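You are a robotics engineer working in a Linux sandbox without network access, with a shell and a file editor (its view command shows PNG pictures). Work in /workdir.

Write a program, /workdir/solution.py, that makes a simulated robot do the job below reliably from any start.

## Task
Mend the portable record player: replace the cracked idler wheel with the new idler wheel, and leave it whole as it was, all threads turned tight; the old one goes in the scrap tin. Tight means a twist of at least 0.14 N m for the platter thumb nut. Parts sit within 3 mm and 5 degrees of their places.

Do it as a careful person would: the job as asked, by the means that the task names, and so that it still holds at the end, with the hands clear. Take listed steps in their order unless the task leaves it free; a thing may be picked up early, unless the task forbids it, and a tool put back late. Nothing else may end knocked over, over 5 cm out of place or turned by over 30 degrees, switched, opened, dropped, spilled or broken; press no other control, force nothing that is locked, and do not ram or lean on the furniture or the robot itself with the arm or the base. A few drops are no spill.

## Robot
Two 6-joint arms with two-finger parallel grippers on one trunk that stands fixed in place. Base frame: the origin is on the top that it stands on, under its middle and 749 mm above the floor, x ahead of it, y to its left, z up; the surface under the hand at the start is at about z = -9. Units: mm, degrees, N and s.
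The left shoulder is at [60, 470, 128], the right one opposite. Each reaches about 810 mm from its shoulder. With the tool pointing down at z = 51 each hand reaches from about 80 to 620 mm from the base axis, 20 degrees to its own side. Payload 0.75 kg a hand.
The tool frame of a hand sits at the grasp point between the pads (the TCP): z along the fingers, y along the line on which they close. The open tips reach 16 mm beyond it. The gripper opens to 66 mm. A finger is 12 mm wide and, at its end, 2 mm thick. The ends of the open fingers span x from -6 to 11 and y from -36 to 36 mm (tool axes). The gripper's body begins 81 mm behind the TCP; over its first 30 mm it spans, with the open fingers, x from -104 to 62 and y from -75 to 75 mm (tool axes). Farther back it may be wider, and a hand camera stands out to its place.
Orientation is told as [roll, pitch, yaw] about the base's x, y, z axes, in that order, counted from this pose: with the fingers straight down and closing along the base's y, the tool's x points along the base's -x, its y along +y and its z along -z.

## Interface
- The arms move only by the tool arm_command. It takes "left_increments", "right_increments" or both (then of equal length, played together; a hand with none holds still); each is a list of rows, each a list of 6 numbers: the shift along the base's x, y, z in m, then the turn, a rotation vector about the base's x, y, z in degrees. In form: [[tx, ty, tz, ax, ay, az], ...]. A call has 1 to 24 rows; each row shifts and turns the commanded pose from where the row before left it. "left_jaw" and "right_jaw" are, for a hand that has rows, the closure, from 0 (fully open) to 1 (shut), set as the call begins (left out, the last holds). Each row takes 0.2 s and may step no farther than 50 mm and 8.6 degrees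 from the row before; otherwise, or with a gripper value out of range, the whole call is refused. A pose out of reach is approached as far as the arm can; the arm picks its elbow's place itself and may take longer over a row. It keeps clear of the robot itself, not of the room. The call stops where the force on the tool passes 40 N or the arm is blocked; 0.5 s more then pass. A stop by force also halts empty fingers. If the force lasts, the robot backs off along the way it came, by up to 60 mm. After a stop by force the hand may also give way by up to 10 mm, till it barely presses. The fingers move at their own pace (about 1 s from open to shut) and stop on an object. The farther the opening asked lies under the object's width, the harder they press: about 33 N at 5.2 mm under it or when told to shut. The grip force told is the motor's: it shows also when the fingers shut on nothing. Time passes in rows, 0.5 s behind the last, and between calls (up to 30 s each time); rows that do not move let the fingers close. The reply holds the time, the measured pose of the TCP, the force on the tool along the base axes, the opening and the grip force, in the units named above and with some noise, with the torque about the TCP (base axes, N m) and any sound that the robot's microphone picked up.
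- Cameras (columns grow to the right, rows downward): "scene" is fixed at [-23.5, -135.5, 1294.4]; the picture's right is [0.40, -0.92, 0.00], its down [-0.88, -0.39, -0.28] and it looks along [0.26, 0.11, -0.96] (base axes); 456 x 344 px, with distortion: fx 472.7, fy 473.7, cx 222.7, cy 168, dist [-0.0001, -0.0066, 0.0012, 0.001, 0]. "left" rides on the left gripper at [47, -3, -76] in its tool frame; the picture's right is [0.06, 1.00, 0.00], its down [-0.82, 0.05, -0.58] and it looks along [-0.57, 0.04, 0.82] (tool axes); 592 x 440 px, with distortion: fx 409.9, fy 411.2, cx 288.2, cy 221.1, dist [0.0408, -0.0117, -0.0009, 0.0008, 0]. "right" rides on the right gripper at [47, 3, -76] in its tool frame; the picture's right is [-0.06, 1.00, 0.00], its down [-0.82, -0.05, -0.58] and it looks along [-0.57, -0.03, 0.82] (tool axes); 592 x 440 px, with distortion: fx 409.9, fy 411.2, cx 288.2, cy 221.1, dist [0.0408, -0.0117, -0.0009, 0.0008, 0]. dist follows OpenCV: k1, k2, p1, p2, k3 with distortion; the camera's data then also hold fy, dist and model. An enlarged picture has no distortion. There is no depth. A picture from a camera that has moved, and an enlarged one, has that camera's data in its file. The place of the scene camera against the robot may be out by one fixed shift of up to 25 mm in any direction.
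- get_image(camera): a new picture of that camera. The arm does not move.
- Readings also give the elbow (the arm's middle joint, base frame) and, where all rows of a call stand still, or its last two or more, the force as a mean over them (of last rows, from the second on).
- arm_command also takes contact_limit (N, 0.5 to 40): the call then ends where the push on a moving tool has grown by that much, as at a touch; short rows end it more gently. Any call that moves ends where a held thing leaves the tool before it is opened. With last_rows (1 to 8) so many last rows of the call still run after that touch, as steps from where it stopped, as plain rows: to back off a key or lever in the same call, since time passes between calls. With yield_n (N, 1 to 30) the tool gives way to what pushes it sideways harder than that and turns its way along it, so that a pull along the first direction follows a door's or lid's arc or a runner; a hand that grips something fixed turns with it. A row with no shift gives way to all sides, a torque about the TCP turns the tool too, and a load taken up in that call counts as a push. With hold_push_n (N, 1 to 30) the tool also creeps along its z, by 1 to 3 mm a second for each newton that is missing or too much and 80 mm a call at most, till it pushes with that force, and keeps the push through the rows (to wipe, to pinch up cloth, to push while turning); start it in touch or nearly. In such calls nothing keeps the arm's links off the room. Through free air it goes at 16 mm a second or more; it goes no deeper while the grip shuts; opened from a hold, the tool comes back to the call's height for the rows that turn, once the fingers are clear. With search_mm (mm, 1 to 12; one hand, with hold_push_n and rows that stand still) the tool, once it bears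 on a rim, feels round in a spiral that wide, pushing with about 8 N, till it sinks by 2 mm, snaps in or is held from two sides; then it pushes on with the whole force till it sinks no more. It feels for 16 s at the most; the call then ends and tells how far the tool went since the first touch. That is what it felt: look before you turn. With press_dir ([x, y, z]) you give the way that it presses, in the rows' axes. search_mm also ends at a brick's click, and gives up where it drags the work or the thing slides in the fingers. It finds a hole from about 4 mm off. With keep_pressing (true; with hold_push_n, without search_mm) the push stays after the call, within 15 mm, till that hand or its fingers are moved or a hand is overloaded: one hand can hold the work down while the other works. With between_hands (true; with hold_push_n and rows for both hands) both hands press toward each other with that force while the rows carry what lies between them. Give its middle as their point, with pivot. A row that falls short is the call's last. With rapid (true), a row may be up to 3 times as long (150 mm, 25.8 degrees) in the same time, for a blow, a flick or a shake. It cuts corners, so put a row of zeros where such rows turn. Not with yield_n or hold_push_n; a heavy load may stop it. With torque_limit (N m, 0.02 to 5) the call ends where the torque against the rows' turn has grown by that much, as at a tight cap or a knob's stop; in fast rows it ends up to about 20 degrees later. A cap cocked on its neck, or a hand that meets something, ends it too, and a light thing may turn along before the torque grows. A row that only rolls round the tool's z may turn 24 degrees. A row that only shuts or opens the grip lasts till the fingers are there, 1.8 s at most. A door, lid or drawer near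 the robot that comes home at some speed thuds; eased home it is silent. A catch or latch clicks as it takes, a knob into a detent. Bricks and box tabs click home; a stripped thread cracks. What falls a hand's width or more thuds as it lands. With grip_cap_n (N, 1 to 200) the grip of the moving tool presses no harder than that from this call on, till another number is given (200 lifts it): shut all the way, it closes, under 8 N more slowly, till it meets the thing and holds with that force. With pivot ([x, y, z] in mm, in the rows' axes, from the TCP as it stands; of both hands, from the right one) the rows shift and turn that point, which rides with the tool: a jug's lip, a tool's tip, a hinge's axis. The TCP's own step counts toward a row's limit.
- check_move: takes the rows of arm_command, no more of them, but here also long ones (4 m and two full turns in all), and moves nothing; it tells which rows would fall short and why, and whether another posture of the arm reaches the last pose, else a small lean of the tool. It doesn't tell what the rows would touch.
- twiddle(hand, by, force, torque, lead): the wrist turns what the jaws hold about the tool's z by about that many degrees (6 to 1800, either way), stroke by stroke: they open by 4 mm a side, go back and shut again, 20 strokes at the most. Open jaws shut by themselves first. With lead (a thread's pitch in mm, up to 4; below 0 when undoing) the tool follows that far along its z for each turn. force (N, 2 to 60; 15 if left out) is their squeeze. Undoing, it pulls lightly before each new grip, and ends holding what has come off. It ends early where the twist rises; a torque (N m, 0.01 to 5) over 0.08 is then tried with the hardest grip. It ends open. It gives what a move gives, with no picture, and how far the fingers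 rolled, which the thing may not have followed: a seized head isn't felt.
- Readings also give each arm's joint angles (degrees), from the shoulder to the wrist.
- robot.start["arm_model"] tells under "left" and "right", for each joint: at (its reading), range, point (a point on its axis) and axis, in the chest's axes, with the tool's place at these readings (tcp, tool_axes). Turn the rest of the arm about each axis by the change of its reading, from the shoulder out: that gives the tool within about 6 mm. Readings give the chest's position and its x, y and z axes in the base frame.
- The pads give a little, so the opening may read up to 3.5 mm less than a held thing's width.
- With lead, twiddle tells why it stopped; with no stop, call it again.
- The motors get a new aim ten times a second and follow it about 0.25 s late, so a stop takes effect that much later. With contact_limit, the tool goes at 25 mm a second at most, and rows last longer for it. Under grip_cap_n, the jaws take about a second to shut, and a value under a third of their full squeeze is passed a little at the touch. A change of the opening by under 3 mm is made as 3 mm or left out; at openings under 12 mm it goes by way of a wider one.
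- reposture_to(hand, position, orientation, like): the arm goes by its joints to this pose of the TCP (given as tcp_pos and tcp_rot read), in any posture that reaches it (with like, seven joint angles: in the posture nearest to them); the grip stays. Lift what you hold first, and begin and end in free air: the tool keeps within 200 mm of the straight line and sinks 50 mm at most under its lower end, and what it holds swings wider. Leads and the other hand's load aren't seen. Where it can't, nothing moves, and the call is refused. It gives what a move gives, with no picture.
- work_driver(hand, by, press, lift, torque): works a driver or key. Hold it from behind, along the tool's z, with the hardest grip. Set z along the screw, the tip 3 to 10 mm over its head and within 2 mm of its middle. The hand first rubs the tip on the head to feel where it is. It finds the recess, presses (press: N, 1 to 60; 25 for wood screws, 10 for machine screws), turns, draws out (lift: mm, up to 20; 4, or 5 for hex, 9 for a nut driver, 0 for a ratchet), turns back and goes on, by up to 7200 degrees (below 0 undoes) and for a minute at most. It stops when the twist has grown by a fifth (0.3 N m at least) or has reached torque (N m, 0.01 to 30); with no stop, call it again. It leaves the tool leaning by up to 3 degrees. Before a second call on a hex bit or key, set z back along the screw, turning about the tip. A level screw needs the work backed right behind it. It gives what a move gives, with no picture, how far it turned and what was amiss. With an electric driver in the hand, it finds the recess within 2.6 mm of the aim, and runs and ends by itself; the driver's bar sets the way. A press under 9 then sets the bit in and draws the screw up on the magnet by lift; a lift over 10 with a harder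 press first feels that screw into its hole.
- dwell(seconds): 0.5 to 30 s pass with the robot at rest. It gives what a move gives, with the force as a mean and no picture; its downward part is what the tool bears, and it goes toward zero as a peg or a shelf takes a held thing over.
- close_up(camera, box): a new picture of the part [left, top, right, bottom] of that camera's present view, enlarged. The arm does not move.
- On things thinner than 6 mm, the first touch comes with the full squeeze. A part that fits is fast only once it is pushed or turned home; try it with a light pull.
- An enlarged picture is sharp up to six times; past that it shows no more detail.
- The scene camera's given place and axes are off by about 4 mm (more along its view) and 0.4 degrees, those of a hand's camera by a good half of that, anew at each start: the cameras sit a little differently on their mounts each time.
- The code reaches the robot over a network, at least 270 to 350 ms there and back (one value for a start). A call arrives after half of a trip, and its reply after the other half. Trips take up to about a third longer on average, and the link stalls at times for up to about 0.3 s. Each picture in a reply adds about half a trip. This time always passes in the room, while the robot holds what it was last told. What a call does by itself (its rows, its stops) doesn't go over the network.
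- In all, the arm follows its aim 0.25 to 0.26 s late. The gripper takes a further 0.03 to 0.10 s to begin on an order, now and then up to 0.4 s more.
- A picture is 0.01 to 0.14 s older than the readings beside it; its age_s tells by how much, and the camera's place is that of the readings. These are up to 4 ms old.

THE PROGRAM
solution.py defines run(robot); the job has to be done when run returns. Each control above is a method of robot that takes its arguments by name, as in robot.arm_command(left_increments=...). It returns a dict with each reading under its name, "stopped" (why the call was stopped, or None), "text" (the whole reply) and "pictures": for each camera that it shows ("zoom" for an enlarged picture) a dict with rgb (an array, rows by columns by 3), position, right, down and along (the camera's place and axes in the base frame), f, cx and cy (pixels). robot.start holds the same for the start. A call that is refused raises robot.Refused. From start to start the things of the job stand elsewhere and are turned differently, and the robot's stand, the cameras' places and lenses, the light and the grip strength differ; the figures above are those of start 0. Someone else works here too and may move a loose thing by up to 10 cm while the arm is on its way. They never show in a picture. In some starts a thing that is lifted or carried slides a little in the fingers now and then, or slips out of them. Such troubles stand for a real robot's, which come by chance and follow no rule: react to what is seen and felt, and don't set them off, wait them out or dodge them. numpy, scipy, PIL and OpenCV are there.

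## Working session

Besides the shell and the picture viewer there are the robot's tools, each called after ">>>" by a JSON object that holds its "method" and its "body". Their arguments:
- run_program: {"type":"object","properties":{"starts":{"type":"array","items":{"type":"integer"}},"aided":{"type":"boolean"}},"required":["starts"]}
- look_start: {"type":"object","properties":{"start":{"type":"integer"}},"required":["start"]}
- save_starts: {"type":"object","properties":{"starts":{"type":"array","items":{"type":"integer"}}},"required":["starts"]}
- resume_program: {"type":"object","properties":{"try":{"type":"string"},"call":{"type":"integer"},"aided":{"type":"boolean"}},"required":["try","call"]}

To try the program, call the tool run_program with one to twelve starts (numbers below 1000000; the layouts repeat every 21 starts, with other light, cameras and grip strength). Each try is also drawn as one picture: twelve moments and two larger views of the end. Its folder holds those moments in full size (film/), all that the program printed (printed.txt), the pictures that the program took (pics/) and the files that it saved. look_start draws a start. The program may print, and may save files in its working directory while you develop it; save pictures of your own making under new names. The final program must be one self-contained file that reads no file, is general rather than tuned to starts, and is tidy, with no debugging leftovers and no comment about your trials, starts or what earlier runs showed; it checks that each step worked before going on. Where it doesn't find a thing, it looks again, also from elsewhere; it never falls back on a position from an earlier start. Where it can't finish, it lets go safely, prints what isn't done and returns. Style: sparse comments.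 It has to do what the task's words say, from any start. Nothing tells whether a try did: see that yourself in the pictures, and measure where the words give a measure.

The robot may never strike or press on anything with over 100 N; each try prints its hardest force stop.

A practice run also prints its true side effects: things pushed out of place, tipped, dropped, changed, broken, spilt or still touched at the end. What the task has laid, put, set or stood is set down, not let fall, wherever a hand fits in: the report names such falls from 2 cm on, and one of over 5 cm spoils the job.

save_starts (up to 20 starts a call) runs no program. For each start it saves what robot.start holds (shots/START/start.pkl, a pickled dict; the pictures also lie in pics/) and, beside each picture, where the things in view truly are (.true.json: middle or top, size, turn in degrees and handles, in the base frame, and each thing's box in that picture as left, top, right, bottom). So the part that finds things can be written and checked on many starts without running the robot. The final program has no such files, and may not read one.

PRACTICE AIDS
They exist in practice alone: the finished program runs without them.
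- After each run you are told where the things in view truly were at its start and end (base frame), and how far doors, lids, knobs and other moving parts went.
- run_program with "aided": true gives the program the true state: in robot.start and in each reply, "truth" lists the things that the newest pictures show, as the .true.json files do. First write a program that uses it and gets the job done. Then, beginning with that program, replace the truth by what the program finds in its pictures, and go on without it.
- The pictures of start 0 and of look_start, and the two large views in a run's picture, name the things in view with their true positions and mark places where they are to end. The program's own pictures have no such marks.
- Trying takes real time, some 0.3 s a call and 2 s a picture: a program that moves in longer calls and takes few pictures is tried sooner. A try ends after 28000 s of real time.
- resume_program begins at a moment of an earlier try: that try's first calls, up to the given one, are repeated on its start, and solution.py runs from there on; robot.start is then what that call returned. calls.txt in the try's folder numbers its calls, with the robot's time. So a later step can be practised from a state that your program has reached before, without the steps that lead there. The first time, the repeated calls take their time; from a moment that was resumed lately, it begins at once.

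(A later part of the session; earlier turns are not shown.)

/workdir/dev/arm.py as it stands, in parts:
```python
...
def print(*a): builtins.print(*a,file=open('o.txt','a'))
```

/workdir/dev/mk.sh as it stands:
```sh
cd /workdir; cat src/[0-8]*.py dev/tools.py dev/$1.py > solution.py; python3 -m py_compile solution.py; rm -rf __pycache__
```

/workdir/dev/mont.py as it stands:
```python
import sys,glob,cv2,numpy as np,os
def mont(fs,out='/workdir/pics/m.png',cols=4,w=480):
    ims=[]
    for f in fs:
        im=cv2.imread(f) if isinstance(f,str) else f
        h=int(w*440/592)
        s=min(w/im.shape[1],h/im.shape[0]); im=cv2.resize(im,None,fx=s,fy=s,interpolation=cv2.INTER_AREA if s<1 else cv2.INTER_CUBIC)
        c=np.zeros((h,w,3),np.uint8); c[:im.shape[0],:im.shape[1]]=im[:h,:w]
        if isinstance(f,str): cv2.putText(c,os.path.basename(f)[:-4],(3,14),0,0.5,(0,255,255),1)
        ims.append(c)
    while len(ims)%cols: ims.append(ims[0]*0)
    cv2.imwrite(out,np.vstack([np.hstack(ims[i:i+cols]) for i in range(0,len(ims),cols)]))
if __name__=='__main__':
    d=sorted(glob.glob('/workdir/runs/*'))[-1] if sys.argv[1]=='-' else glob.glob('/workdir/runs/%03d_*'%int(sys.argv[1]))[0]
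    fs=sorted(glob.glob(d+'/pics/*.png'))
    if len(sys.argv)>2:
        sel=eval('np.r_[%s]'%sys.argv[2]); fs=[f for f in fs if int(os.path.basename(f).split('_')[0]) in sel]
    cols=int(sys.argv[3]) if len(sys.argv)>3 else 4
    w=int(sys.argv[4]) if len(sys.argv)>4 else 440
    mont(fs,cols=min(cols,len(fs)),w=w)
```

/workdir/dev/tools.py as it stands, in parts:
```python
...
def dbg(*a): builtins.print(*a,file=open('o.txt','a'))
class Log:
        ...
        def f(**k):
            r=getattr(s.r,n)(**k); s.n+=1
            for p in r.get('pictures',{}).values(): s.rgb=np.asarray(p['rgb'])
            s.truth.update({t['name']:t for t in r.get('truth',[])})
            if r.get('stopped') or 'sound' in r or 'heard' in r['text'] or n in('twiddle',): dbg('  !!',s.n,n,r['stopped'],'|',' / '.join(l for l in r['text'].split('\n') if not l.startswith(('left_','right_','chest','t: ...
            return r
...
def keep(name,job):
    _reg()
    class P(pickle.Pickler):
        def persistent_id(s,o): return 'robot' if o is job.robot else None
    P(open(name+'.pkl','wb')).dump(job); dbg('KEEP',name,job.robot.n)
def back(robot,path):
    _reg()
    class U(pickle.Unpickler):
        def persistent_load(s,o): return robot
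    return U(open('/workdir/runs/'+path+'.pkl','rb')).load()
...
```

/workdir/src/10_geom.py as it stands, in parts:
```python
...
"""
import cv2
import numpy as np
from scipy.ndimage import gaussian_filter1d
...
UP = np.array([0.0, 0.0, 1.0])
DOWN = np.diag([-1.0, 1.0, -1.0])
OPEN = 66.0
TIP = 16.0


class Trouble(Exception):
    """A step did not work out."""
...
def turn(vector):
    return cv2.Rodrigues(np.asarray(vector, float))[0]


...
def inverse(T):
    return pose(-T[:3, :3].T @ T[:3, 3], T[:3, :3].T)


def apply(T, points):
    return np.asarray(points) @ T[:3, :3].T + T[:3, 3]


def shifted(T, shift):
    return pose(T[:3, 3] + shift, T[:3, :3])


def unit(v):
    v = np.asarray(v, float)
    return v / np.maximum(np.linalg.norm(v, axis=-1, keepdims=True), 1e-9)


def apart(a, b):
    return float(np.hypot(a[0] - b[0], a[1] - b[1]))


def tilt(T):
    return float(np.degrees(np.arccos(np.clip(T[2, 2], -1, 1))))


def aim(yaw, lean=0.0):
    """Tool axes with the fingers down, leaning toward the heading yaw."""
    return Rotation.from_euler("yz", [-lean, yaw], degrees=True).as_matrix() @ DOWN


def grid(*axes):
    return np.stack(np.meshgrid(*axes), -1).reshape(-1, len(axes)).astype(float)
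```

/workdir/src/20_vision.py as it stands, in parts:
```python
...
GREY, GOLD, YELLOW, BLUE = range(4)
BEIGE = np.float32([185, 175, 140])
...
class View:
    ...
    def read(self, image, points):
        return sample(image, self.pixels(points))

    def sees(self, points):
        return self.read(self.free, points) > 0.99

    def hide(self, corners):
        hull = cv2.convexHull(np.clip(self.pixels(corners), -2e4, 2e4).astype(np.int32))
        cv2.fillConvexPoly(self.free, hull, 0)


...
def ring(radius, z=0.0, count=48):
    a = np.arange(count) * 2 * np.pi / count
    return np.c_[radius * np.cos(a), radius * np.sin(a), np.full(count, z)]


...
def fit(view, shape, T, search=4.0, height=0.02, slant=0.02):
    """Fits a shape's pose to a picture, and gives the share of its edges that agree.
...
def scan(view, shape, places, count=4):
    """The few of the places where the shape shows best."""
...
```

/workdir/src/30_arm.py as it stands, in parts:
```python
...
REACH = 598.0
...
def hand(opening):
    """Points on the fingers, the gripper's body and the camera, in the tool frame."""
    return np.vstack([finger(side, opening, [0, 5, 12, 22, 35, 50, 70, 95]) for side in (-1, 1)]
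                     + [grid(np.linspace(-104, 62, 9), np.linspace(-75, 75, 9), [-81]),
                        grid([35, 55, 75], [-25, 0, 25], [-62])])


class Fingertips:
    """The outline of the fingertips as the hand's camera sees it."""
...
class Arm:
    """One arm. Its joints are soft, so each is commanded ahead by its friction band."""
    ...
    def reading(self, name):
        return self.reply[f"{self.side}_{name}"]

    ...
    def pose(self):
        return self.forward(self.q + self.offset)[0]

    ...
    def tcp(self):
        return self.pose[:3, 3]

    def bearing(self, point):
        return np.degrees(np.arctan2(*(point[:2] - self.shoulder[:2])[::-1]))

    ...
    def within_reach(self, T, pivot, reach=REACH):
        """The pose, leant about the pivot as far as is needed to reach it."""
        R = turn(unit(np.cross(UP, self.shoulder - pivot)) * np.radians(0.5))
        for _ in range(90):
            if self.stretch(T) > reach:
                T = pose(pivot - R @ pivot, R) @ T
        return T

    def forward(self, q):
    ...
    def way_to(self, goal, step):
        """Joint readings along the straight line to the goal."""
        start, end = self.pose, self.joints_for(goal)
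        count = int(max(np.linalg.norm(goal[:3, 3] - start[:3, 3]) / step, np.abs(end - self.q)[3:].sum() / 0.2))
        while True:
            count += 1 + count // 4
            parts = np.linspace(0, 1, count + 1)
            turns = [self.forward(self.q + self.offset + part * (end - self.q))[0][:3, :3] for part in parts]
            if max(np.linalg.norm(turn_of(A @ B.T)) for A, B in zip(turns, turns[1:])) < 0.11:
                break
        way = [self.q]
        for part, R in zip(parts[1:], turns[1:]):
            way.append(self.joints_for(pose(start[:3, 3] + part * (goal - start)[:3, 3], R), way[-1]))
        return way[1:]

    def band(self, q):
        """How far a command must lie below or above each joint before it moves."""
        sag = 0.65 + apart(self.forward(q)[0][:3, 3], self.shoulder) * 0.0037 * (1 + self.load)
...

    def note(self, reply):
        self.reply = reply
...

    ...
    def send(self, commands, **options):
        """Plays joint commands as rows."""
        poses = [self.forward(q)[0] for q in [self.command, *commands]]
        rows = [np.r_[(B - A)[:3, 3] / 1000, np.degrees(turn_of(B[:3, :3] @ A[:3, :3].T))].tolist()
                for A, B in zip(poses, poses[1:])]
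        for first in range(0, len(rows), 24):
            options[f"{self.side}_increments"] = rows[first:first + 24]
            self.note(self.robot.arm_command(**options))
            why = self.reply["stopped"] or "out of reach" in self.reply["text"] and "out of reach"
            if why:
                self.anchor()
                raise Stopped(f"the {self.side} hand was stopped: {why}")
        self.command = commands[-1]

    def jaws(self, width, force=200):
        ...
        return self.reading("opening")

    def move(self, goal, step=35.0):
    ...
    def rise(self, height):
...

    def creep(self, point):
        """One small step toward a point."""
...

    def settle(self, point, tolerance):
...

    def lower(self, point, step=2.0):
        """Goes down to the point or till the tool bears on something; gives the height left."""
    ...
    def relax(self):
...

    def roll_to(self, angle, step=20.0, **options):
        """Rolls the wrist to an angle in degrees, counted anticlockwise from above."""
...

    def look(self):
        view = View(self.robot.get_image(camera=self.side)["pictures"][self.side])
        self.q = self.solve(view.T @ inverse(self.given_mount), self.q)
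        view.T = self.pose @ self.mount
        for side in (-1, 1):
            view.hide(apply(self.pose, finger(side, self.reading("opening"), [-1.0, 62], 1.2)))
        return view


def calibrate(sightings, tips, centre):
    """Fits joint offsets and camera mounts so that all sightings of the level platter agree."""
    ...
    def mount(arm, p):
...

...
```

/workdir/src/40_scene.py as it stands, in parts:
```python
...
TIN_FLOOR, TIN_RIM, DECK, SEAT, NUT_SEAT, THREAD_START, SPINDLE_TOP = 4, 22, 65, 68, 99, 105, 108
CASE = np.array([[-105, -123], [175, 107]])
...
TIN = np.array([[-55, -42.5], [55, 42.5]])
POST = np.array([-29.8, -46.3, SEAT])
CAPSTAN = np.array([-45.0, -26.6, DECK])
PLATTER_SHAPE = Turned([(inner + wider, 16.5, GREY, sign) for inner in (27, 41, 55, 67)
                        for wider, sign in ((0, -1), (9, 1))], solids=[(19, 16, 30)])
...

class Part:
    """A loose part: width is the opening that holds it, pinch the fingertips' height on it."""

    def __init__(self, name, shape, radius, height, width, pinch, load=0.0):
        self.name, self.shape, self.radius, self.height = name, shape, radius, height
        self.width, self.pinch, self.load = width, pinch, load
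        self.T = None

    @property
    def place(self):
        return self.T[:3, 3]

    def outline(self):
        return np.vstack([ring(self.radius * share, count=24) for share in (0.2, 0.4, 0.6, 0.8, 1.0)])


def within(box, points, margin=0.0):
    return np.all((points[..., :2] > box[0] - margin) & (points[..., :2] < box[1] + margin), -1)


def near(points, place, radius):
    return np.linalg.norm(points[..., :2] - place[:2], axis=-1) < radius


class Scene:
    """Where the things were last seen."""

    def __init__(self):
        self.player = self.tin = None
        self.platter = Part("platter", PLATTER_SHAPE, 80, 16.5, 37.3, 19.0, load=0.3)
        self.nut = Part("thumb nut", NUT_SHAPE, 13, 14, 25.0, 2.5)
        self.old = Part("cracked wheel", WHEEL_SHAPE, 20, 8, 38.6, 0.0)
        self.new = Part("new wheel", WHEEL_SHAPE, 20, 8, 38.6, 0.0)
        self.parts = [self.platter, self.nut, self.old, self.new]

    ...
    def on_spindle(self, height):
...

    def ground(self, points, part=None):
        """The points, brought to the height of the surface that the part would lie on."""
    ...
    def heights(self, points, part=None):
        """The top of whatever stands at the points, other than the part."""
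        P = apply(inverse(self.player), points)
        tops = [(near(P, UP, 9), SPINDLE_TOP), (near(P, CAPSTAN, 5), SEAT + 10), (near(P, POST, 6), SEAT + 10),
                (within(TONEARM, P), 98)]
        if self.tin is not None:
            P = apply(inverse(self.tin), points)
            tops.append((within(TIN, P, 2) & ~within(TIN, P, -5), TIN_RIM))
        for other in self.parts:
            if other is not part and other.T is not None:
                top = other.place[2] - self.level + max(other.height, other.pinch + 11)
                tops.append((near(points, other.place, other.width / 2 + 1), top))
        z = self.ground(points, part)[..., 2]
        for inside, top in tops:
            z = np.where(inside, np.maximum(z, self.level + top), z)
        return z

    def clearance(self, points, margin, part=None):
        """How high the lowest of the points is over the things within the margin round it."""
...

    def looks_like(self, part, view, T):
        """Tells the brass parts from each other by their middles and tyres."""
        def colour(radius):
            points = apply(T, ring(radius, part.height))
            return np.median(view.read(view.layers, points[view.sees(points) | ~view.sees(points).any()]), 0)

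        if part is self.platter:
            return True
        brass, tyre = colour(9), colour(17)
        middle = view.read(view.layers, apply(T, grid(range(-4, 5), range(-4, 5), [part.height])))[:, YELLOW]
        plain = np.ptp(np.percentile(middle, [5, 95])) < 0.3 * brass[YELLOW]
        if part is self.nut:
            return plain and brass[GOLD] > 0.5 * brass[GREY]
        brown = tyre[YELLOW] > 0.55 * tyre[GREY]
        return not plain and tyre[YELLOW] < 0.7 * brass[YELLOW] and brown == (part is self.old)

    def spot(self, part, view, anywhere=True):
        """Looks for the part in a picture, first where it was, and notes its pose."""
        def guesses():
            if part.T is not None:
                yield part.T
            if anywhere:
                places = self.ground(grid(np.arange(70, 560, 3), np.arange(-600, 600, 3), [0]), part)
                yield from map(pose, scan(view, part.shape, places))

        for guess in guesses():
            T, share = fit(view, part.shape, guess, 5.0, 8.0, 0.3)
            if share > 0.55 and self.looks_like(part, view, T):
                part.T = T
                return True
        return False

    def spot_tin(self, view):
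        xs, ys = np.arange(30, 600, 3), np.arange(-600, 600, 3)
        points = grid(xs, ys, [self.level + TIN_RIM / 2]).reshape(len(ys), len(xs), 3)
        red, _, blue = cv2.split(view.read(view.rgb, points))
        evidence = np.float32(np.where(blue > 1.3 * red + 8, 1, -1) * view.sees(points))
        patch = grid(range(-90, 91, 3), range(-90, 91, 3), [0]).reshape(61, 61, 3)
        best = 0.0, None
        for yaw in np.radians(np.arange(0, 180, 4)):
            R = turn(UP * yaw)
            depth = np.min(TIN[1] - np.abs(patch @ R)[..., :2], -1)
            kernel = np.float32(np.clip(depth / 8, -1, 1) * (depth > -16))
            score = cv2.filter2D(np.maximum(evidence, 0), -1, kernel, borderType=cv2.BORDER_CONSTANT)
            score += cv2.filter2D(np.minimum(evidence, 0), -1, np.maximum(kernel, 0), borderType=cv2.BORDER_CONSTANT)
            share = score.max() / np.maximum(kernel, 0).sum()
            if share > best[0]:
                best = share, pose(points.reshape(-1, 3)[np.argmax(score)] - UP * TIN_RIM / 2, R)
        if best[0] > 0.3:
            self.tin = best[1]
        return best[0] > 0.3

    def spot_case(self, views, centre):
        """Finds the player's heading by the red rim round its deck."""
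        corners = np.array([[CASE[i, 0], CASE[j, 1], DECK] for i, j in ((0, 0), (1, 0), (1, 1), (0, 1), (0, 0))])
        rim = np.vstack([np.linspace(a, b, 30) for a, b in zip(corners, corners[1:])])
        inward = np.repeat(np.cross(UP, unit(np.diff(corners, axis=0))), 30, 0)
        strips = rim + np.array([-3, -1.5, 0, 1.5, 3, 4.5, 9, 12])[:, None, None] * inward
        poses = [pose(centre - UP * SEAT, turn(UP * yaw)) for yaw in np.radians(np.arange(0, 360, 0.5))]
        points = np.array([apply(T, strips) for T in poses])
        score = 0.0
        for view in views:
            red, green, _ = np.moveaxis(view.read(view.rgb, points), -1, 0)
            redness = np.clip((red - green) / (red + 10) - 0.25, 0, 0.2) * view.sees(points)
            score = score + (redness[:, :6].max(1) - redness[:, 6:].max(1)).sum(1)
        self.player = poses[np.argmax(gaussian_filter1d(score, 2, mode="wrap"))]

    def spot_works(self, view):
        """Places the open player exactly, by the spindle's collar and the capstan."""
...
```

```bash
cd /workdir && python3 - <<'E'
p='src/30_arm.py'; s=open(p).read()
s=s.replace('''        while True:
            count += 1''','''        for _ in range(8):
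            count += 1''')
s=s.replace('''            self.note(self.robot.arm_command(**options))
            why = self.reply["stopped"] or "out of reach" in self.reply["text"] and "out of reach"
''','''            try:
                self.note(self.robot.arm_command(**options))
                why = self.reply["stopped"] or "out of reach" in self.reply["text"] and "out of reach"
            except self.robot.Refused as refusal:
                why = refusal
''')
s=s.replace('''    def look(self):
''','''    def twist(self, angle):
        """Rolls to the angle and gives the torque that resists a clockwise turn there."""
        end = np.r_[self.command[:5], np.radians(angle) * np.sign(self.axes[5, 2])]
        self.send([(self.command + end) / 2] + [end] * 5)
        return self.reading("ft_torque")[2]

    def tug(self):
        """Pulls up lightly with the shoulder and tells whether the hand came up."""
        self.relax()
        height = self.tcp[2]
        command = self.command.copy()
        command[1] = self.q[1] + self.band(self.q)[0, 1] - np.radians(0.8)
        self.send([command] * 2)
        return self.tcp[2] - height > 1.8

    def look(self):
''')
open(p,'w').write(s)

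p='src/40_scene.py'; s=open(p).read()
a=s.index('class Part:'); b=s.index('def within(')
s=s[:a]+'''class Part:
    """A loose part. width is the opening that holds it; the fingertips go pinch above its foot."""

    def __init__(self, name, shape, radius, height, width, pinch, ahead=3.0, load=0.0):
        self.name, self.shape, self.radius, self.height = name, shape, radius, height
        self.width, self.pinch, self.ahead, self.load = width, pinch, ahead, load
        self.T = None

    @property
    def place(self):
        return self.T[:3, 3]

    def outline(self):
        return np.vstack([ring(self.radius * share, count=24) for share in (0.2, 0.4, 0.6, 0.8, 1.0)])

    def grasp(self, T, R):
        """The pose in which a tool with the axes R pinches the part at T."""
        dip = 6 * abs(R[:, 0] @ T[:3, 2])
        return pose(apply(T, UP * (self.pinch + dip)) - R @ [self.ahead, 0, TIP], R)


'''+s[b:]
s=s.replace('''        self.player = self.tin = None
''','''        self.player = self.tin = None
        self.post = POST
''')
s=s.replace("13, 14, 25.0, 2.5)","13, 14, 25.0, 2.5, ahead=0.0)").replace("38.6, 0.0)","38.6, 0.5)")
s=s.replace("near(P, POST, 6)","near(P, self.post, 6)")
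a=s.index('        for guess in guesses():'); b=s.index('    def spot_case(')
s=s[:a]+'''        for guess in guesses():
            for height, slant in ((0.2 if part is self.nut else 8.0, 0.3), (10.0, 20.0)):
                T, share = fit(view, part.shape, guess, 5.0, height, slant)
                if share > 0.6 and self.looks_like(part, view, T):
                    part.T = T
                    return True
        return False

    def spot_tin(self, view):
        """Notes the blue tin's pose if it shows, and gives the share of it that does."""
        xs, ys = np.arange(30, 600, 3), np.arange(-600, 600, 3)
        points = grid(xs, ys, [self.level + TIN_RIM / 2]).reshape(len(ys), len(xs), 3)
        evidence = np.float32(np.where(view.blue(points), 1, -1) * view.sees(points))
        patch = grid(range(-90, 91, 3), range(-90, 91, 3), [0]).reshape(61, 61, 3)
        best = 0.0, None
        for yaw in np.radians(np.arange(0, 180, 4)):
            R = turn(UP * yaw)
            depth = np.min(TIN[1] - np.abs(patch @ R)[..., :2], -1)
            kernel = np.float32(np.clip(depth / 8, -1, 1) * (depth > -16))
            score = cv2.filter2D(np.maximum(evidence, 0), -1, kernel, borderType=cv2.BORDER_CONSTANT)
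            score += cv2.filter2D(np.minimum(evidence, 0), -1, np.maximum(kernel, 0), borderType=cv2.BORDER_CONSTANT)
            share = score.max() / np.maximum(kernel, 0).sum()
            if share > best[0]:
                best = share, pose(points.reshape(-1, 3)[np.argmax(score)] - UP * TIN_RIM / 2, R)
        if best[0] > 0.25:
            self.tin = best[1]
        return best[0]

    def tin_is_there(self, view):
        points = apply(self.tin, grid(range(-45, 46, 3), range(-33, 34, 3), [TIN_FLOOR]))
        seen = view.sees(points)
        return view.blue(points)[seen].sum() > 0.85 * seen.sum()

'''+s[b:]
s=s.replace('''        brown = tyre[YELLOW] > 0.55 * tyre[GREY]
''','''        red, green, _ = colour(17, view.rgb)
        brown = red > 1.13 * green
''')
s=s.replace("def colour(radius):","def colour(radius, image=view.layers):").replace("np.median(view.read(view.layers, points[view","np.median(view.read(image, points[view")
open(p,'w').write(s)

p='src/20_vision.py'; s=open(p).read()
s=s.replace('''    def hide(self''','''    def blue(self, points):
        colour = self.read(self.rgb, points)
        return colour[..., 2] > 1.25 * colour[..., 0] + 4

    def beige(self, points):
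        colour = self.read(self.rgb, points) / BEIGE
        return (colour.min(-1) > 0.55) & (colour.min(-1) > 0.85 * colour.max(-1))

    def hide(self''')
open(p,'w').write(s)
E
cat > src/50_hands.py <<'E'


# ---------------------------------------------------------------- looking

class Looker:
    """Moves the hand cameras about to find the things."""

    def __init__(self, robot):
        self.robot = robot
        self.arms = [Arm(robot, side) for side in ("left", "right")]
        self.arm = self.arms[0]
        self.scene = Scene()
        self.held = self.hold = None

    def nearest(self, point):
        return min(self.arms, key=lambda arm: apart(arm.shoulder, point))

    def use(self, arm):
        """Sends the other arm home."""
        for other in self.arms:
            if other is not arm and np.linalg.norm(other.tcp - other.home[:3, 3]) > 30:
                self.arm = other
                self.travel(other.home)
        self.arm = arm

    def travel(self, goal):
        """Goes to the goal, over whatever stands in the way."""
        arm, scene = self.arm, self.scene
        goal = arm.within_reach(goal, goal[:3, 3])
        body = hand(arm.reading("opening"))
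        if self.held:
            body = np.vstack([body, apply(self.hold, self.held.outline())])
        cruise = -np.inf
        for q in arm.way_to(goal, 15.0) if scene.player is not None else ():
            T = arm.forward(q + arm.offset)[0]
            points = apply(T, body)
            room = min(scene.clearance(points, 12.0, self.held), points[:, 2].min() - scene.level - 12)
            if room < 9:
                cruise = max(cruise, T[2, 3] + 13 - room)
        for T in (arm.pose, goal):
            if T[2, 3] < cruise - 2:
                arm.move(shifted(T, UP * (cruise - T[2, 3])))
        arm.move(goal)

    def look(self):
        view = self.arm.look()
        if self.held:
            radius = self.held.radius + 3
            view.hide(apply(self.arm.pose @ self.hold, np.vstack([ring(radius), ring(radius, self.held.height)])))
        return view

    def look_at(self, point, distance, swing=0.0, lean=0.0, sight=24.0):
        """Takes a picture with the point that far beyond the TCP, sight degrees off the tool's axis."""
        arm = self.arm
        if not self.held and arm.reading("opening") < OPEN - 3:
            self.travel(shifted(arm.pose, UP * max(0, point[2] + 50 - arm.tcp[2])))
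            arm.jaws(OPEN)
        R = aim(arm.bearing(point) + swing, lean)
        eye = arm.mount[:3, 3]
        target = np.array([eye[0] - (distance - eye[2]) * np.tan(np.radians(sight)), 0, distance])
        self.travel(arm.within_reach(pose(point - R @ target, R), point, REACH - 20))
        return self.look()

    def overviews(self, around):
        """Pictures from high up, first of the given place and then of the whole table."""
        places = sorted(grid([230, 400], range(-400, 401, 160), [0]), key=lambda place: apart(place, around))
        for place, swing in [(around, 0), (around, 60), *zip(places, itertools.cycle((-20, 20)))]:
            self.use(self.nearest(place))
            yield self.look_at(self.scene.ground(np.array(place, float)), 190, swing, sight=30.0)

    def locate(self, part, arm=None):
        """Finds the part and confirms it from close by."""
        def confirmed():
            self.use(arm if arm and apart(arm.shoulder, part.place) < 660 else self.nearest(part.place))
            return self.scene.spot(part, self.look_at(part.place, 55 + part.radius))

        if part.T is not None and confirmed():
            return
        for view in self.overviews(self.beside_player() if part.T is None else part.place):
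            if self.scene.spot(part, view) and confirmed():
                return
        raise Trouble(f"the {part.name} was not found")

    def beside_player(self):
        return apply(self.scene.player, [CASE[1, 0] + 140, 0, 0])

    def locate_tin(self):
        scene = self.scene
        for view in self.overviews(self.beside_player() if scene.tin is None else scene.tin[:3, 3]):
            share = scene.spot_tin(view)
            if share > 0.85 or share > 0.25 and scene.spot_tin(self.look_at(scene.tin[:3, 3], 170)) > 0.6:
                return
        raise Trouble("the scrap tin was not found")

    def locate_works(self, arm):
        """Places the open player as this arm sees it, and gives the picture."""
        self.use(arm)
        for distance, swing in ((70, 0), (90, 40), (90, -40), (160, 0)):
            middle = apply(self.scene.player, CAPSTAN * [0.5, 0.5, 1] + UP * 10)
            view = self.look_at(middle, distance, swing, sight=27.0)
            if self.scene.spot_works(view):
                return view
        raise Trouble("the spindle was not found")

    def find_platter(self):
        """Finds the platter roughly, before the arms are calibrated."""
        def views():
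            for arm in self.arms:
                yield arm.look()
            for x, y in ((350, 50), (350, -150), (350, 250), (250, 0), (450, 0), (350, -350)):
                self.use(self.nearest([x, y]))
                yield self.look_at(np.array([x, y, SEAT]), 170)

        for view in views():
            T = mounted_platter(view)
            if T is not None:
                return T[:3, 3]
        raise Trouble("the record player was not found")

    def survey(self):
        """Calibrates both arms on the platter and places the player."""
        centre = self.find_platter()
        sightings, tips, views = {}, {}, []
        for arm in sorted(self.arms, key=lambda arm: -apart(arm.shoulder, centre)):
            self.use(arm)
            sightings[arm], taken = [], []
            far = apart(arm.shoulder, centre) > 600
            for distance, swing, lean in ((165, 0, 0), (110, 70, 8), (120, 0, 22), (110, -70, 8), (75, 0, 0)):
                view = self.look_at(centre + UP * 16, distance if taken else 165, swing / (1 + far), lean, 28.0)
                T = mounted_platter(view, centre)
                if T is not None:
                    sightings[arm].append((arm.q, inverse(view.T) @ T))
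                    taken.append(view)
                    views.append((arm, arm.q, view))
                    centre = calibrate(sightings, tips, centre)
            if len(taken) < 4:
                raise Trouble("the platter was lost from sight")
            view = copy.deepcopy(view)
            view.layers, view.T = np.max([each.layers for each in taken], 0), arm.mount
            view.free[:] = 1
            T, share = fit(view, Fingertips(arm.reading("opening")), pose(), 3.0, 4.0)
            if share > 0.6:
                tips[arm] = apply(inverse(arm.mount) @ T, [0, 0, TIP])
        centre = calibrate(sightings, tips, centre)
        for arm, q, view in views:
            view.T = arm.forward(q + arm.offset)[0] @ arm.mount
        self.scene.platter.T = pose(centre)
        self.scene.spot_case([view for _, _, view in views], centre)
        self.scene.nut.T = pose(self.scene.on_spindle(NUT_SEAT))


# ---------------------------------------------------------------- handling

class Handler(Looker):
    """Takes and sets down parts with whichever arm suits."""

    def __init__(self, robot):
        super().__init__(robot)
        self.lean = 0.0
        self.bench = None

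    def stance(self, arm, part, T, lean):
        """The cost and the tool axes of the best way to hold the part at T with this lean."""
        best = np.inf, aim(arm.bearing(T[:3, 3]), lean)
        for swing in range(-90, 91, 15):
            R = T[:3, :3] @ aim(arm.bearing(T[:3, 3]) + swing, lean)
            grasp = part.grasp(T, R)
            stretch = arm.stretch(shifted(grasp, UP * (part.pinch + 30)))
            cost = 0.05 * abs(swing) + 0.4 * max(0, stretch - REACH + 35)
            if stretch < REACH - 2 and cost < best[0]:
                points = apply(grasp, hand(part.width + GAPE))
                for margin, penalty in ((2, 300), (5, 30), (9, 8), (13, 3)):
                    cost += penalty * (self.scene.clearance(points, margin, part) < -4)
                best = min(best, (cost, R), key=lambda option: option[0])
        return best

    def plan(self, part, place):
        """The cost, the arm and the lean of the best way to carry the part to the place."""
        return min(((lean + self.stance(arm, part, part.T, lean)[0] + self.stance(arm, part, pose(place), lean)[0], arm, lean)
                    for arm in self.arms for lean in range(0, 36, 5)), key=lambda option: option[0])

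    def deck_spot(self, part, arms):
        """A free place on the deck, clear of the platter, that the arms reach well."""
        scene = self.scene
        low, high = CASE + np.array([[1], [-1]]) * (part.radius + 18)
        spots = apply(scene.player, grid(np.arange(low[0], high[0], 5), np.arange(low[1], high[1], 5), [DECK]))
        spots = spots[~near(spots, scene.on_spindle(0), scene.platter.radius + part.radius + 10)]
        for spot in sorted(spots, key=lambda spot: max(apart(arm.shoulder, spot) for arm in arms)):
            if scene.clearance(spot + part.outline(), 16.0, part) > -1:
                return spot
        raise Trouble(f"there is no room for the {part.name}")

    def find_bench(self):
        """Picks a bare place for the platter beside the player."""
        scene, platter = self.scene, self.scene.platter
        edge = CASE[0, 0] - platter.radius - 18
        spots = apply(scene.player, grid(edge - np.arange(0, 60, 10), np.arange(-120, 121, 10), [0]))
        self.use(self.nearest(spots.mean(0)))
        views = [self.look_at(spots.mean(0), 210, swing, sight=30.0) for swing in (-30, 30)]
        points = spots[:, None] + platter.outline() * 1.2
        seen = sum(view.sees(points) * 1 for view in views)
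        bare = sum(view.sees(points) * view.beige(points) * 1 for view in views)
        taken = np.where(seen, 1 - bare / np.maximum(seen, 1), 0.2).mean(1)
        if taken.min() > 0.35:
            raise Trouble("there is no room for the platter")
        self.bench = spots[np.argmin(taken + np.linalg.norm(spots - platter.place, axis=1) / 400)]

    def reach_for(self, part, R):
        """Puts the open fingers round the part."""
        arm = self.arm
        hover = shifted(part.grasp(part.T, R), UP * 30)
        self.travel(hover)
        arm.jaws(part.width + GAPE)
        before = part.place
        if not self.scene.spot(part, self.look()) or apart(before, part.place) > 12:
            raise Trouble(f"the {part.name} is no longer where it was")
        point = part.grasp(part.T, R)[:3, 3]
        arm.settle(point + UP * 20, 1.5)
        if arm.lower(point + UP * 3, 4.5) > 3.5:
            raise Trouble(f"the fingers met something above the {part.name}")
        if arm.lower(point) > 0.7:
            arm.relax()
        else:
            arm.settle(point, 0.5 if part is self.scene.nut else 1.0)

    def grip(self, part, force=200):
        if abs(self.arm.jaws(0, force) - part.width) > 2.5 and abs(self.arm.jaws(0, force) - part.width) > 2.5:
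            raise Trouble(f"the fingers missed the {part.name}")

    def see_hold(self, height, slant):
        """Measures how the held part sits in the fingers."""
        arm, part = self.arm, self.held
        T, share = fit(arm.look(), part.shape, arm.pose @ self.hold, 5.0, height, slant)
        if share < 0.5:
            raise Trouble(f"the {part.name} does not sit well in the fingers")
        self.hold = inverse(arm.pose) @ T

    def pick(self, part, arm, lean):
        self.use(arm)
        self.reach_for(part, self.stance(arm, part, part.T, lean)[1])
        self.grip(part)
        self.held, self.hold, self.lean = part, inverse(arm.pose) @ part.T, lean
        self.see_hold(0.2, 0.5)
        arm.load = part.load
        arm.rise(16 + 1.6 * part.pinch)

    def carrying(self, place, R):
        """The tool's pose, near the axes R, that holds the part level at the place."""
        axis = R @ self.hold[:3, 2]
        R = turn(unit(np.cross(axis, UP)) * np.arccos(min(axis[2], 1))) @ R
        return pose(place - R @ self.hold[:3, 3], R)

    def hover(self, place, R=None):
        """Brings the held part level over the place and checks how it is held."""
        if R is None:
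            R = self.stance(self.arm, self.held, pose(self.scene.ground(place, self.held)), self.lean)[1]
        self.travel(self.carrying(place + UP * 15, R))
        self.see_hold(3.0, 4.0)
        self.arm.move(self.carrying(place + UP * 8, R), step=8.0)

    def sink(self, place, entry=0.0, slack=3.0):
        """Lowers the held part from entry above the place till it bears; gives its height over the place."""
        arm = self.arm
        point = place - arm.pose[:3, :3] @ self.hold[:3, 3]
        if arm.tcp[2] < point[2] + entry + 3:
            arm.rise(point[2] + entry + 7 - arm.tcp[2])
        if entry:
            arm.settle(point + UP * (entry + 3), 0.4)
        left = arm.lower(point - UP * (slack + 0.7)) - slack - 0.7
        arm.relax()
        if left < -slack:
            raise Trouble(f"nothing bore the {self.held.name}")
        return left

    def release(self):
        arm, part = self.arm, self.held
        part.T, self.held, arm.load = arm.pose @ self.hold, None, 0.0
        arm.jaws(part.width + GAPE - 3)
        arm.rise(30)

    def set_down(self, place):
        self.hover(place)
        if self.sink(place, slack=13.0) > 6:
            raise Trouble(f"something lies under the {self.held.name}")
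        self.release()

    def set_aside(self):
        self.set_down(self.bench if self.held is self.scene.platter else self.deck_spot(self.held, [self.arm]))

    def slip_on(self, place, entry, step):
        """Slips the held part over a pin, feeling round for it if need be."""
        self.hover(place + UP * max(entry, self.scene.heights(place, self.held) - place[2]))
        for offset in search_pattern(step):
            if self.sink(place + offset, entry, 4.0) < 3:
                return self.release()
            self.arm.rise(7)
            self.see_hold(3.0, 4.0)
        raise Trouble(f"the {self.held.name} did not go on")

    def prepare(self, part, place):
        """Finds the part and gives an arm and a lean that carry it to the place.

        Where no arm reaches both well, one first sets it on the deck for the other.
        """
        self.locate(part, self.plan(part, place)[1])
        cost, arm, lean = self.plan(part, place)
        if cost > 45 and part is not self.scene.platter and self.nearest(part.place) is not self.nearest(place):
            spot = self.deck_spot(part, self.arms)
            if apart(spot, part.place) > 20:
                self.pick(part, *self.plan(part, spot)[1:])
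                self.set_down(spot)
                cost, arm, lean = self.plan(part, place)
        if cost == np.inf:
            raise Trouble(f"the {part.name} is out of reach")
        return arm, lean

    def recover(self):
        """Gets the hand free and empty after a step has failed."""
        arm, part = self.arm, self.held
        arm.relax()
        if part and arm.jaws(0) > part.width / 2:
            arm.rise(12)
            return self.set_aside()
        if part:
            part.T = pose(self.scene.ground(arm.tcp, part))
        self.held, arm.load = None, 0.0
        if arm.reading("grip_force") > 3:
            arm.jaws(min(arm.reading("opening") + GAPE - 3, OPEN))
        arm.rise(30)


def search_pattern(step):
    return np.vstack([np.zeros(3), ring(step, count=6)[[0, 2, 4, 1, 3, 5]]])
E
cat > src/60_job.py <<'E'


# ---------------------------------------------------------------- the job

STROKE = 150.0
PITCH = 1.0
TIGHT = 0.14


class Repair(Handler):
    """The steps of the job. Each starts from what it sees, so it can be tried again."""

    def find_spares(self):
        self.locate(self.scene.new)
        self.locate_tin()

    def regrip_nut(self, angle, rise=0.0, force=200):
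        """Takes the nut on the spindle anew, with the wrist rolled to the angle."""
        arm, scene, nut = self.arm, self.scene, self.scene.nut
        nut.T[2, 3] = np.clip(nut.place[2] + rise, scene.level + NUT_SEAT, scene.level + THREAD_START)
        arm.relax()
        arm.jaws(nut.width + GAPE - 3)
        arm.roll_to(angle)
        point = nut.grasp(nut.T, arm.pose[:3, :3])[:3, 3]
        arm.creep(point)
        arm.settle(point, 0.7)
        self.grip(nut, force)

    def unscrew(self):
        nut = self.scene.nut
        self.use(self.nearest(nut.place))
        arm = self.arm
        self.reach_for(nut, aim(arm.bearing(nut.place)))
        for stroke in range(16):
            self.regrip_nut(-STROKE, bool(stroke) * PITCH * STROKE / 180)
            arm.roll_to(STROKE, 15.0)
            if arm.tug():
                self.held, self.hold, self.lean = nut, inverse(nut.grasp(pose(), DOWN)), 0.0
                return arm.rise(14)
        raise Trouble("the thumb nut did not come off")

    def take_nut_off(self):
        scene, nut = self.scene, self.scene.nut
        self.locate(nut)
        if apart(nut.place, scene.on_spindle(0)) < 6:
            self.unscrew()
            self.set_aside()
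        self.clear_nut_away()

    def clear_nut_away(self):
        scene, nut = self.scene, self.scene.nut
        self.locate(nut)
        if apart(nut.place, scene.on_spindle(0)) < scene.platter.radius + nut.radius + 4:
            spot = self.deck_spot(nut, [self.nearest(nut.place)])
            self.pick(nut, *self.plan(nut, spot)[1:])
            self.set_down(spot)

    def take_platter_off(self):
        scene, platter = self.scene, self.scene.platter
        arm, lean = self.prepare(platter, self.bench)
        if platter.place[2] > scene.level + 10:
            self.pick(platter, arm, lean)
            self.set_down(self.bench)

    def find_old_wheel(self):
        scene, old = self.scene, self.scene.old
        self.locate_works(self.nearest(scene.on_spindle(0)))
        old.T = pose(apply(scene.player, POST))
        self.locate(old, self.arm)
        seen = apply(inverse(scene.player), old.place)
        if apart(seen, POST) < 5:
            scene.post = np.r_[seen[:2], SEAT]

    def old_wheel_is_scrapped(self):
        seen = apply(inverse(self.scene.tin), self.scene.old.place)
        return within(TIN, seen, -14) and seen[2] < TIN_RIM - 8

    def scrap_old_wheel(self):
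        scene, old = self.scene, self.scene.old
        if scene.tin is None:
            self.locate_tin()
        arm, lean = self.prepare(old, scene.tin[:3, 3] + UP * TIN_FLOOR)
        if not self.old_wheel_is_scrapped():
            self.pick(old, arm, lean)
            self.hover(scene.tin[:3, 3] + UP * TIN_RIM)
            if not scene.tin_is_there(self.look()) or self.sink(scene.tin[:3, 3] + UP * TIN_FLOOR, slack=13.0) > 8:
                scene.tin = None
                raise Trouble("the scrap tin is no longer where it was")
            self.release()
            self.locate(old)
        self.locate_tin()
        if not self.old_wheel_is_scrapped():
            raise Trouble("the cracked wheel is not in the tin")

    def new_wheel_is_on(self):
        new = self.scene.new
        return np.linalg.norm(new.place - apply(self.scene.player, self.scene.post)) < 2.2 and tilt(new.T) < 4

    def fit_new_wheel(self):
        scene, new = self.scene, self.scene.new
        arm, lean = self.prepare(new, apply(scene.player, scene.post))
        self.locate_works(arm)
        if not self.new_wheel_is_on():
            self.pick(new, arm, lean)
            away = unit((scene.post - CAPSTAN) * [1, 1, 0])
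            self.slip_on(apply(scene.player, scene.post + 0.4 * away), 10.0, 1.1)
            self.locate(new, arm)
            self.locate_works(arm)
        if not self.new_wheel_is_on():
            raise Trouble("the new wheel does not sit on its post")

    def platter_is_on(self):
        platter = self.scene.platter
        return np.linalg.norm(platter.place - self.scene.on_spindle(SEAT)) < 2.5 and tilt(platter.T) < 3

    def put_platter_back(self):
        scene, platter = self.scene, self.scene.platter
        self.clear_nut_away()
        arm, lean = self.prepare(platter, scene.on_spindle(SEAT))
        if not self.platter_is_on():
            if apart(platter.place, scene.on_spindle(0)) > 150:
                self.locate_works(arm)
            self.pick(platter, arm, lean)
            self.slip_on(scene.on_spindle(SEAT), 29.0, 2.0)
            self.locate(platter, arm)
        if not self.platter_is_on():
            raise Trouble("the platter does not sit on its spindle")

    def start_nut(self):
        """Sets the held nut on the spindle and turns it till the thread holds it."""
        arm, scene, nut = self.arm, self.scene, self.scene.nut
        place = scene.on_spindle(THREAD_START)
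        for offset in search_pattern(1.3):
            self.hover(scene.on_spindle(SPINDLE_TOP), aim(arm.bearing(place) + STROKE - 10))
            if self.sink(place + offset, SPINDLE_TOP - THREAD_START, 4.0) < 2.5:
                arm.roll_to(-STROKE, 15.0)
                if not arm.tug():
                    nut.T, self.held = pose(place), None
                    return
            arm.rise(12)
        raise Trouble("the thumb nut did not take the thread")

    def run_nut_down(self):
        """Turns the nut with a light grip till it resists."""
        for _ in range(14):
            self.regrip_nut(STROKE, -PITCH * STROKE / 180, 15)
            try:
                self.arm.roll_to(-STROKE, 15.0, torque_limit=0.08)
            except Stopped:
                return

    def tighten_nut(self):
        """Twists the nut well past tight, less the wrist's friction, and tells whether it held."""
        arm = self.arm
        arm.relax()
        arm.jaws(self.scene.nut.width + GAPE - 3)
        arm.roll_to(60)
        friction = np.mean([arm.twist(angle) for angle in (56, 52, 48, 44)])
        self.regrip_nut(40)
        twists = []
        for angle in range(36, -30, -4):
            twists.append(arm.twist(angle) - friction)
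            if twists[-1] > 1.6 * TIGHT:
                return True
        return np.median(twists[-7:]) > 1.15 * TIGHT

    def put_nut_back(self):
        scene, nut = self.scene, self.scene.nut
        spindle = scene.on_spindle(NUT_SEAT)
        arm = self.nearest(spindle)
        self.locate(nut, arm)
        if self.stance(arm, nut, nut.T, 0)[0] > 200:
            spot = self.deck_spot(nut, self.arms)
            self.pick(nut, *self.plan(nut, spot)[1:])
            self.set_down(spot)
        self.locate(scene.platter, arm)
        if apart(scene.platter.place, spindle) > 1.5:
            scene.player[:2, 3] = scene.platter.place[:2]
        if apart(nut.place, spindle) > 6:
            self.pick(nut, arm, 0)
            self.start_nut()
        else:
            self.reach_for(nut, aim(arm.bearing(spindle)))
        for _ in range(10):
            self.run_nut_down()
            if self.tighten_nut():
                break
        else:
            raise Trouble("the thumb nut did not get tight")
        arm.relax()
        arm.jaws(nut.width + GAPE)
        arm.rise(30)
        view = self.look_at(spindle, 60, sight=40.0)
        nut.T = pose(scene.on_spindle(NUT_SEAT))
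        if not (scene.spot(scene.platter, view) and scene.spot(nut, view)) or apart(nut.place, scene.platter.place) > 2:
            raise Trouble("the thumb nut is not down on the platter")

    def attempt(self, step, tries=6):
        for failures in range(tries + 1):
            try:
                if failures:
                    self.recover()
                if failures < tries:
                    step()
                    return True
            except Trouble as trouble:
                print(f"Trouble: {trouble}.")
        return False

    def withdraw(self):
        for arm in self.arms:
            self.use(arm)

    def steps(self):
        return [(self.survey, "find the record player"),
                (self.find_bench, "find room for the platter"),
                (self.find_spares, "find the new wheel and the scrap tin"),
                (self.take_nut_off, "take the thumb nut off"),
                (self.take_platter_off, "lift the platter off"),
                (self.find_old_wheel, "find the cracked wheel"),
                (self.scrap_old_wheel, "put the cracked wheel in the scrap tin"),
                (self.fit_new_wheel, "fit the new wheel"),
                (self.put_platter_back, "put the platter back"),
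                (self.put_nut_back, "screw the thumb nut on tight")]
E
cat > src/90_run.py <<'E'


def run(robot):
    repair = Repair(robot)
    steps = repair.steps()
    while steps and repair.attempt(steps[0][0]):
        steps.pop(0)
    repair.attempt(repair.withdraw)
    if steps:
        print("Not done: " + "; ".join(words for _, words in steps) + ".")
    else:
        print("The idler wheel is replaced and the thumb nut is tight.")
E
python3 - <<'E'
p='/workdir/src/10_geom.py'; s=open(p).read()
s=s.replace('"""\nimport cv2','"""\nimport copy\nimport itertools\n\nimport cv2').replace("OPEN = 66.0\n","OPEN = 66.0\nGAPE = 16.0\n")
open(p,'w').write(s)
E
cat > dev/x7.py <<'E'
def _trace(cls,names):
    for n in names:
        def mk(n,f):
            def g(s,*a,**k):
                A=[getattr(x,'name',None) or getattr(x,'side',None) or (np.round(x,1) if np.ndim(x)<2 else 'R') for x in a]
                dbg('>',n,*A)
                try: r=f(s,*a,**k)
                except Trouble as e: dbg('< TROUBLE',n,e); raise
                if n in('sink','tug','tighten_nut','prepare'): dbg('<',n,r if n!='prepare' else (r[0].side,r[1]))
                if n=='see_hold': dbg('< hold',s.held.name,s.hold[:3,3].round(1),np.degrees(s.hold[:2,2]).round(1),'lean',s.lean,'true tilt',s.robot.truth.get(NAMES[s.held.name],{}).get('tilt'))
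                return r
            return g
        setattr(cls,n,mk(n,getattr(cls,n)))
NAMES={'platter':'turntable platter','thumb nut':'platter thumb nut','cracked wheel':'cracked idler wheel','new wheel':'new idler wheel'}
_trace(Repair,'locate locate_tin locate_works pick see_hold sink release set_down prepare recover start_nut tighten_nut unscrew'.split()); _trace(Arm,['tug'])
RESUME=None
def run(robot):
    robot=Log(robot); first=0
    if RESUME: w=back(robot,RESUME); first=int(RESUME.split('/k')[1])
    else: w=Repair(robot)
    try:
        for i,(step,words) in list(enumerate(w.steps()))[first:]:
            keep('k%d'%i,w); dbg('=====',words)
            if not w.attempt(step,3): print('FAILED',words); break
        else: print('DONE')
        w.attempt(w.withdraw)
    except Exception: dbg(traceback.format_exc()); raise
E
sh dev/mk.sh x7
```

```text
(no output)
```

```bash
cd /workdir && python3 - <<'E'
p='src/40_scene.py'; s=open(p).read()
s=s.replace('''class Scene:''','''def mounted_platter(view, *guesses):
    """The pose of the platter on the player as an uncalibrated camera sees it, or None."""
    scans = (scan(view, PLATTER_SHAPE, grid(range(120, 560, 3), range(-500, 500, 3), [SEAT + z]), 2)
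             for z in (5, -12, 22))
    for place in itertools.chain(guesses, itertools.chain.from_iterable(scans)):
        T, share = fit(view, PLATTER_SHAPE, pose(place), 6.0, 25.0, 6.0)
        if share > 0.55:
            return T
    return None


class Scene:''')
open(p,'w').write(s)
E
cat > /tmp/t.py <<'E'
exec(open('/workdir/dev/h.py').read())
import time
for s in (9,1,19):
  for v in views('019_start%d'%s):
    t=time.time(); T=mounted_platter(v); print(s,v.side,None if T is None else T[:3,3],'%.1f'%(time.time()-t))
E
python3 /tmp/t.py; sh dev/mk.sh x7
```

```text
9 left None 0.3
9 right [389.47 -88.    57.45] 0.1
9 left [379.57 -68.48  84.81] 0.2
9 left [375.92 -70.07  84.66] 0.5
9 left [375.99 -67.17  85.62] 0.6
9 left [378.05 -65.02  81.68] 0.8
9 left [374.81 -67.04  82.77] 0.2
1 left [377.4    7.02  74.02] 0.1
1 right [375.69  -3.56  73.12] 0.2
19 left None 0.1
19 right None 0.5
19 left [363.9  -17.07  66.58] 0.2
19 left [363.66 -16.33  66.76] 0.2
19 left [375.95 -17.18  70.87] 0.1
19 left [374.65 -20.3   66.02] 0.3
19 left [374.34 -18.29  65.17] 0.2
19 left [373.95 -18.13  67.06] 0.2
19 left [374.1  -18.24  66.4 ] 0.2
19 right [368.84 -16.21  69.48] 0.2
```

>>> {"method": "run_program", "body": {"starts": [0,9], "aided": true}}

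```text
start 0: the program ran to its end; ended at 786 s after 498 calls; force stops 0; side effects: none; picture: runs/020_start0/film.png
truly, at the start (base frame, mm): portable record player middle [334.0, 89.0, 54.0], turned -100.0 degrees; new idler wheel middle [281.0, -180.0, 12.0], turned -95.0 degrees; turntable platter middle [348.0, 122.0, 83.0], turned -100.0 degrees; platter thumb nut middle [348.0, 122.0, 106.0], turned -100.0 degrees; phono scrap top [369.0, -198.0, 4.0], turned -89.0 degrees; record player project board middle [356.0, 56.0, 2.0], turned -94.0 degrees; scrap tin middle [369.0, -198.0, 11.0], turned -89.0 degrees; record player leaflet middle [625.0, 39.0, 124.0], turned -94.0 degrees
truly, at the end (base frame, mm): portable record player middle [334.0, 90.0, 54.0], turned -99.0 degrees; turntable platter middle [347.0, 123.0, 83.0], turned -124.0 degrees; platter thumb nut middle [348.0, 123.0, 106.0], turned 172.0 degrees; cracked idler wheel middle [375.0, -196.0, 8.0], turned 155.0 degrees; phono scrap top [369.0, -199.0, 4.0], turned -89.0 degrees; scrap tin middle [369.0, -199.0, 11.0], turned -89.0 degrees; record player project board middle [356.0, 56.0, 2.0], turned -94.0 degrees
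DONE

start 9: the program ran to its end; ended at 920 s after 575 calls; force stops 0; side effects: none; picture: runs/020_start9/film.png
truly, at the start (base frame, mm): portable record player middle [373.0, -91.0, 63.0], turned -84.0 degrees; new idler wheel middle [289.0, -297.0, 21.0], turned -96.0 degrees; turntable platter middle [378.0, -56.0, 92.0], turned -84.0 degrees; platter thumb nut middle [378.0, -56.0, 115.0], turned -84.0 degrees; phono scrap top [420.0, -348.0, 13.0], turned -95.0 degrees; scrap tin middle [420.0, -348.0, 20.0], turned -95.0 degrees; record player project board middle [369.0, -63.0, 11.0], turned -95.0 degrees
truly, at the end (base frame, mm): portable record player middle [373.0, -92.0, 63.0], turned -84.0 degrees; turntable platter middle [377.0, -57.0, 92.0], turned -157.0 degrees; platter thumb nut middle [377.0, -56.0, 115.0], turned 75.0 degrees; cracked idler wheel middle [425.0, -346.0, 17.0], turned -79.0 degrees; phono scrap top [421.0, -349.0, 13.0], turned -95.0 degrees; scrap tin middle [421.0, -349.0, 20.0], turned -95.0 degrees; record player project board middle [369.0, -63.0, 11.0], turned -95.0 degrees; record player leaflet middle [648.0, -132.0, 132.0], turned -95.0 degrees
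Trouble: the fingers missed the thumb nut.
Trouble: the fingers missed the thumb nut.
Trouble: the fingers missed the thumb nut.
DONE
```

```bash
cd /workdir; grep -E '^(=====|<|> (pick|set_down|recover)|  !!)' runs/020_start9/o.txt | cut -c1-230 | uniq -c | cut -c5-
```

```text
  1 ===== find the record player
  1 ===== find room for the platter
  1 ===== find the new wheel and the scrap tin
  1 ===== take the thumb nut off
  2 < tug False
  1 < TROUBLE unscrew the fingers missed the thumb nut
  1 > recover
  6 < tug False
  1 < tug True
  1 > set_down [ 302.4 -140.8   73.4]
  1 < hold thumb nut [ 1.4 -0.2 18.3] [-0.3  0.2] lean 0.0 true tilt 1
  1 < sink 1.2991067061103678
  1 ===== lift the platter off
  1 < prepare ('left', 25)
  1 > pick platter left 25
  1 < hold platter [11.6  0.1 35.2] [-24.1  -0.1] lean 25 true tilt 0
  1 > set_down [359.1 152.3   8.4]
  1 < hold platter [11.5  0.1 35.3] [-23.9  -0.1] lean 25 true tilt 0
  1 < sink -0.6578175907024935
  1 ===== find the cracked wheel
  1 ===== put the cracked wheel in the scrap tin
  1 < prepare ('right', 0)
  1 > pick cracked wheel right 0
  1 < hold cracked wheel [ 3.4 -0.2 16.3] [-0.1  0.5] lean 0 true tilt 0
  1 < hold cracked wheel [ 3.3 -0.2 16.3] [1.2 1.2] lean 0 true tilt 0
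  1 < sink 0.2921374650147144
  1 ===== fit the new wheel
  1 < prepare ('right', 0)
  1 > pick new wheel right 0
  1 < hold new wheel [ 2.6 -0.2 15.2] [-0.2  0.2] lean 0 true tilt 0
  1 < hold new wheel [ 2.5 -0.2 15.5] [1.2 0.9] lean 0 true tilt 1
  1 < sink -0.6342920053076966
  1 ===== put the platter back
  1 < prepare ('left', 25)
  1 > pick platter left 25
  1 < hold platter [13.1  0.3 34.3] [-26.2  -0.7] lean 25 true tilt 0
  1 < hold platter [13.1  0.3 34.3] [-26.2  -0.7] lean 25 true tilt 1
  1 < sink -0.23937977686477718
  1 ===== screw the thumb nut on tight
  1 > pick thumb nut right 0
  1 < hold thumb nut [-0.5 -0.1 16.9] [-1.  -1.6] lean 0 true tilt 2
  1 < hold thumb nut [-0.5 -0.  16.7] [-1.2 -1.4] lean 0 true tilt 2
  1 < sink 0.2719446881494918
  1 < tug False
  1   !! 474 arm_command stopped in row 8 (right hand): the torque grew by the amount asked; the commanded pose is now the measured one | right joints allow a turn about the tool's z of: [230.0, -110.0] / stopped in row 8 (right hand)
  1 < TROUBLE tighten_nut the fingers missed the thumb nut
  2 > recover
  1   !! 546 arm_command stopped in row 3 (right hand): the torque grew by the amount asked; the commanded pose is now the measured one | right joints allow a turn about the tool's z of: [310.0, -40.0] / stopped in row 3 (right hand):
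  1 < tighten_nut True
```

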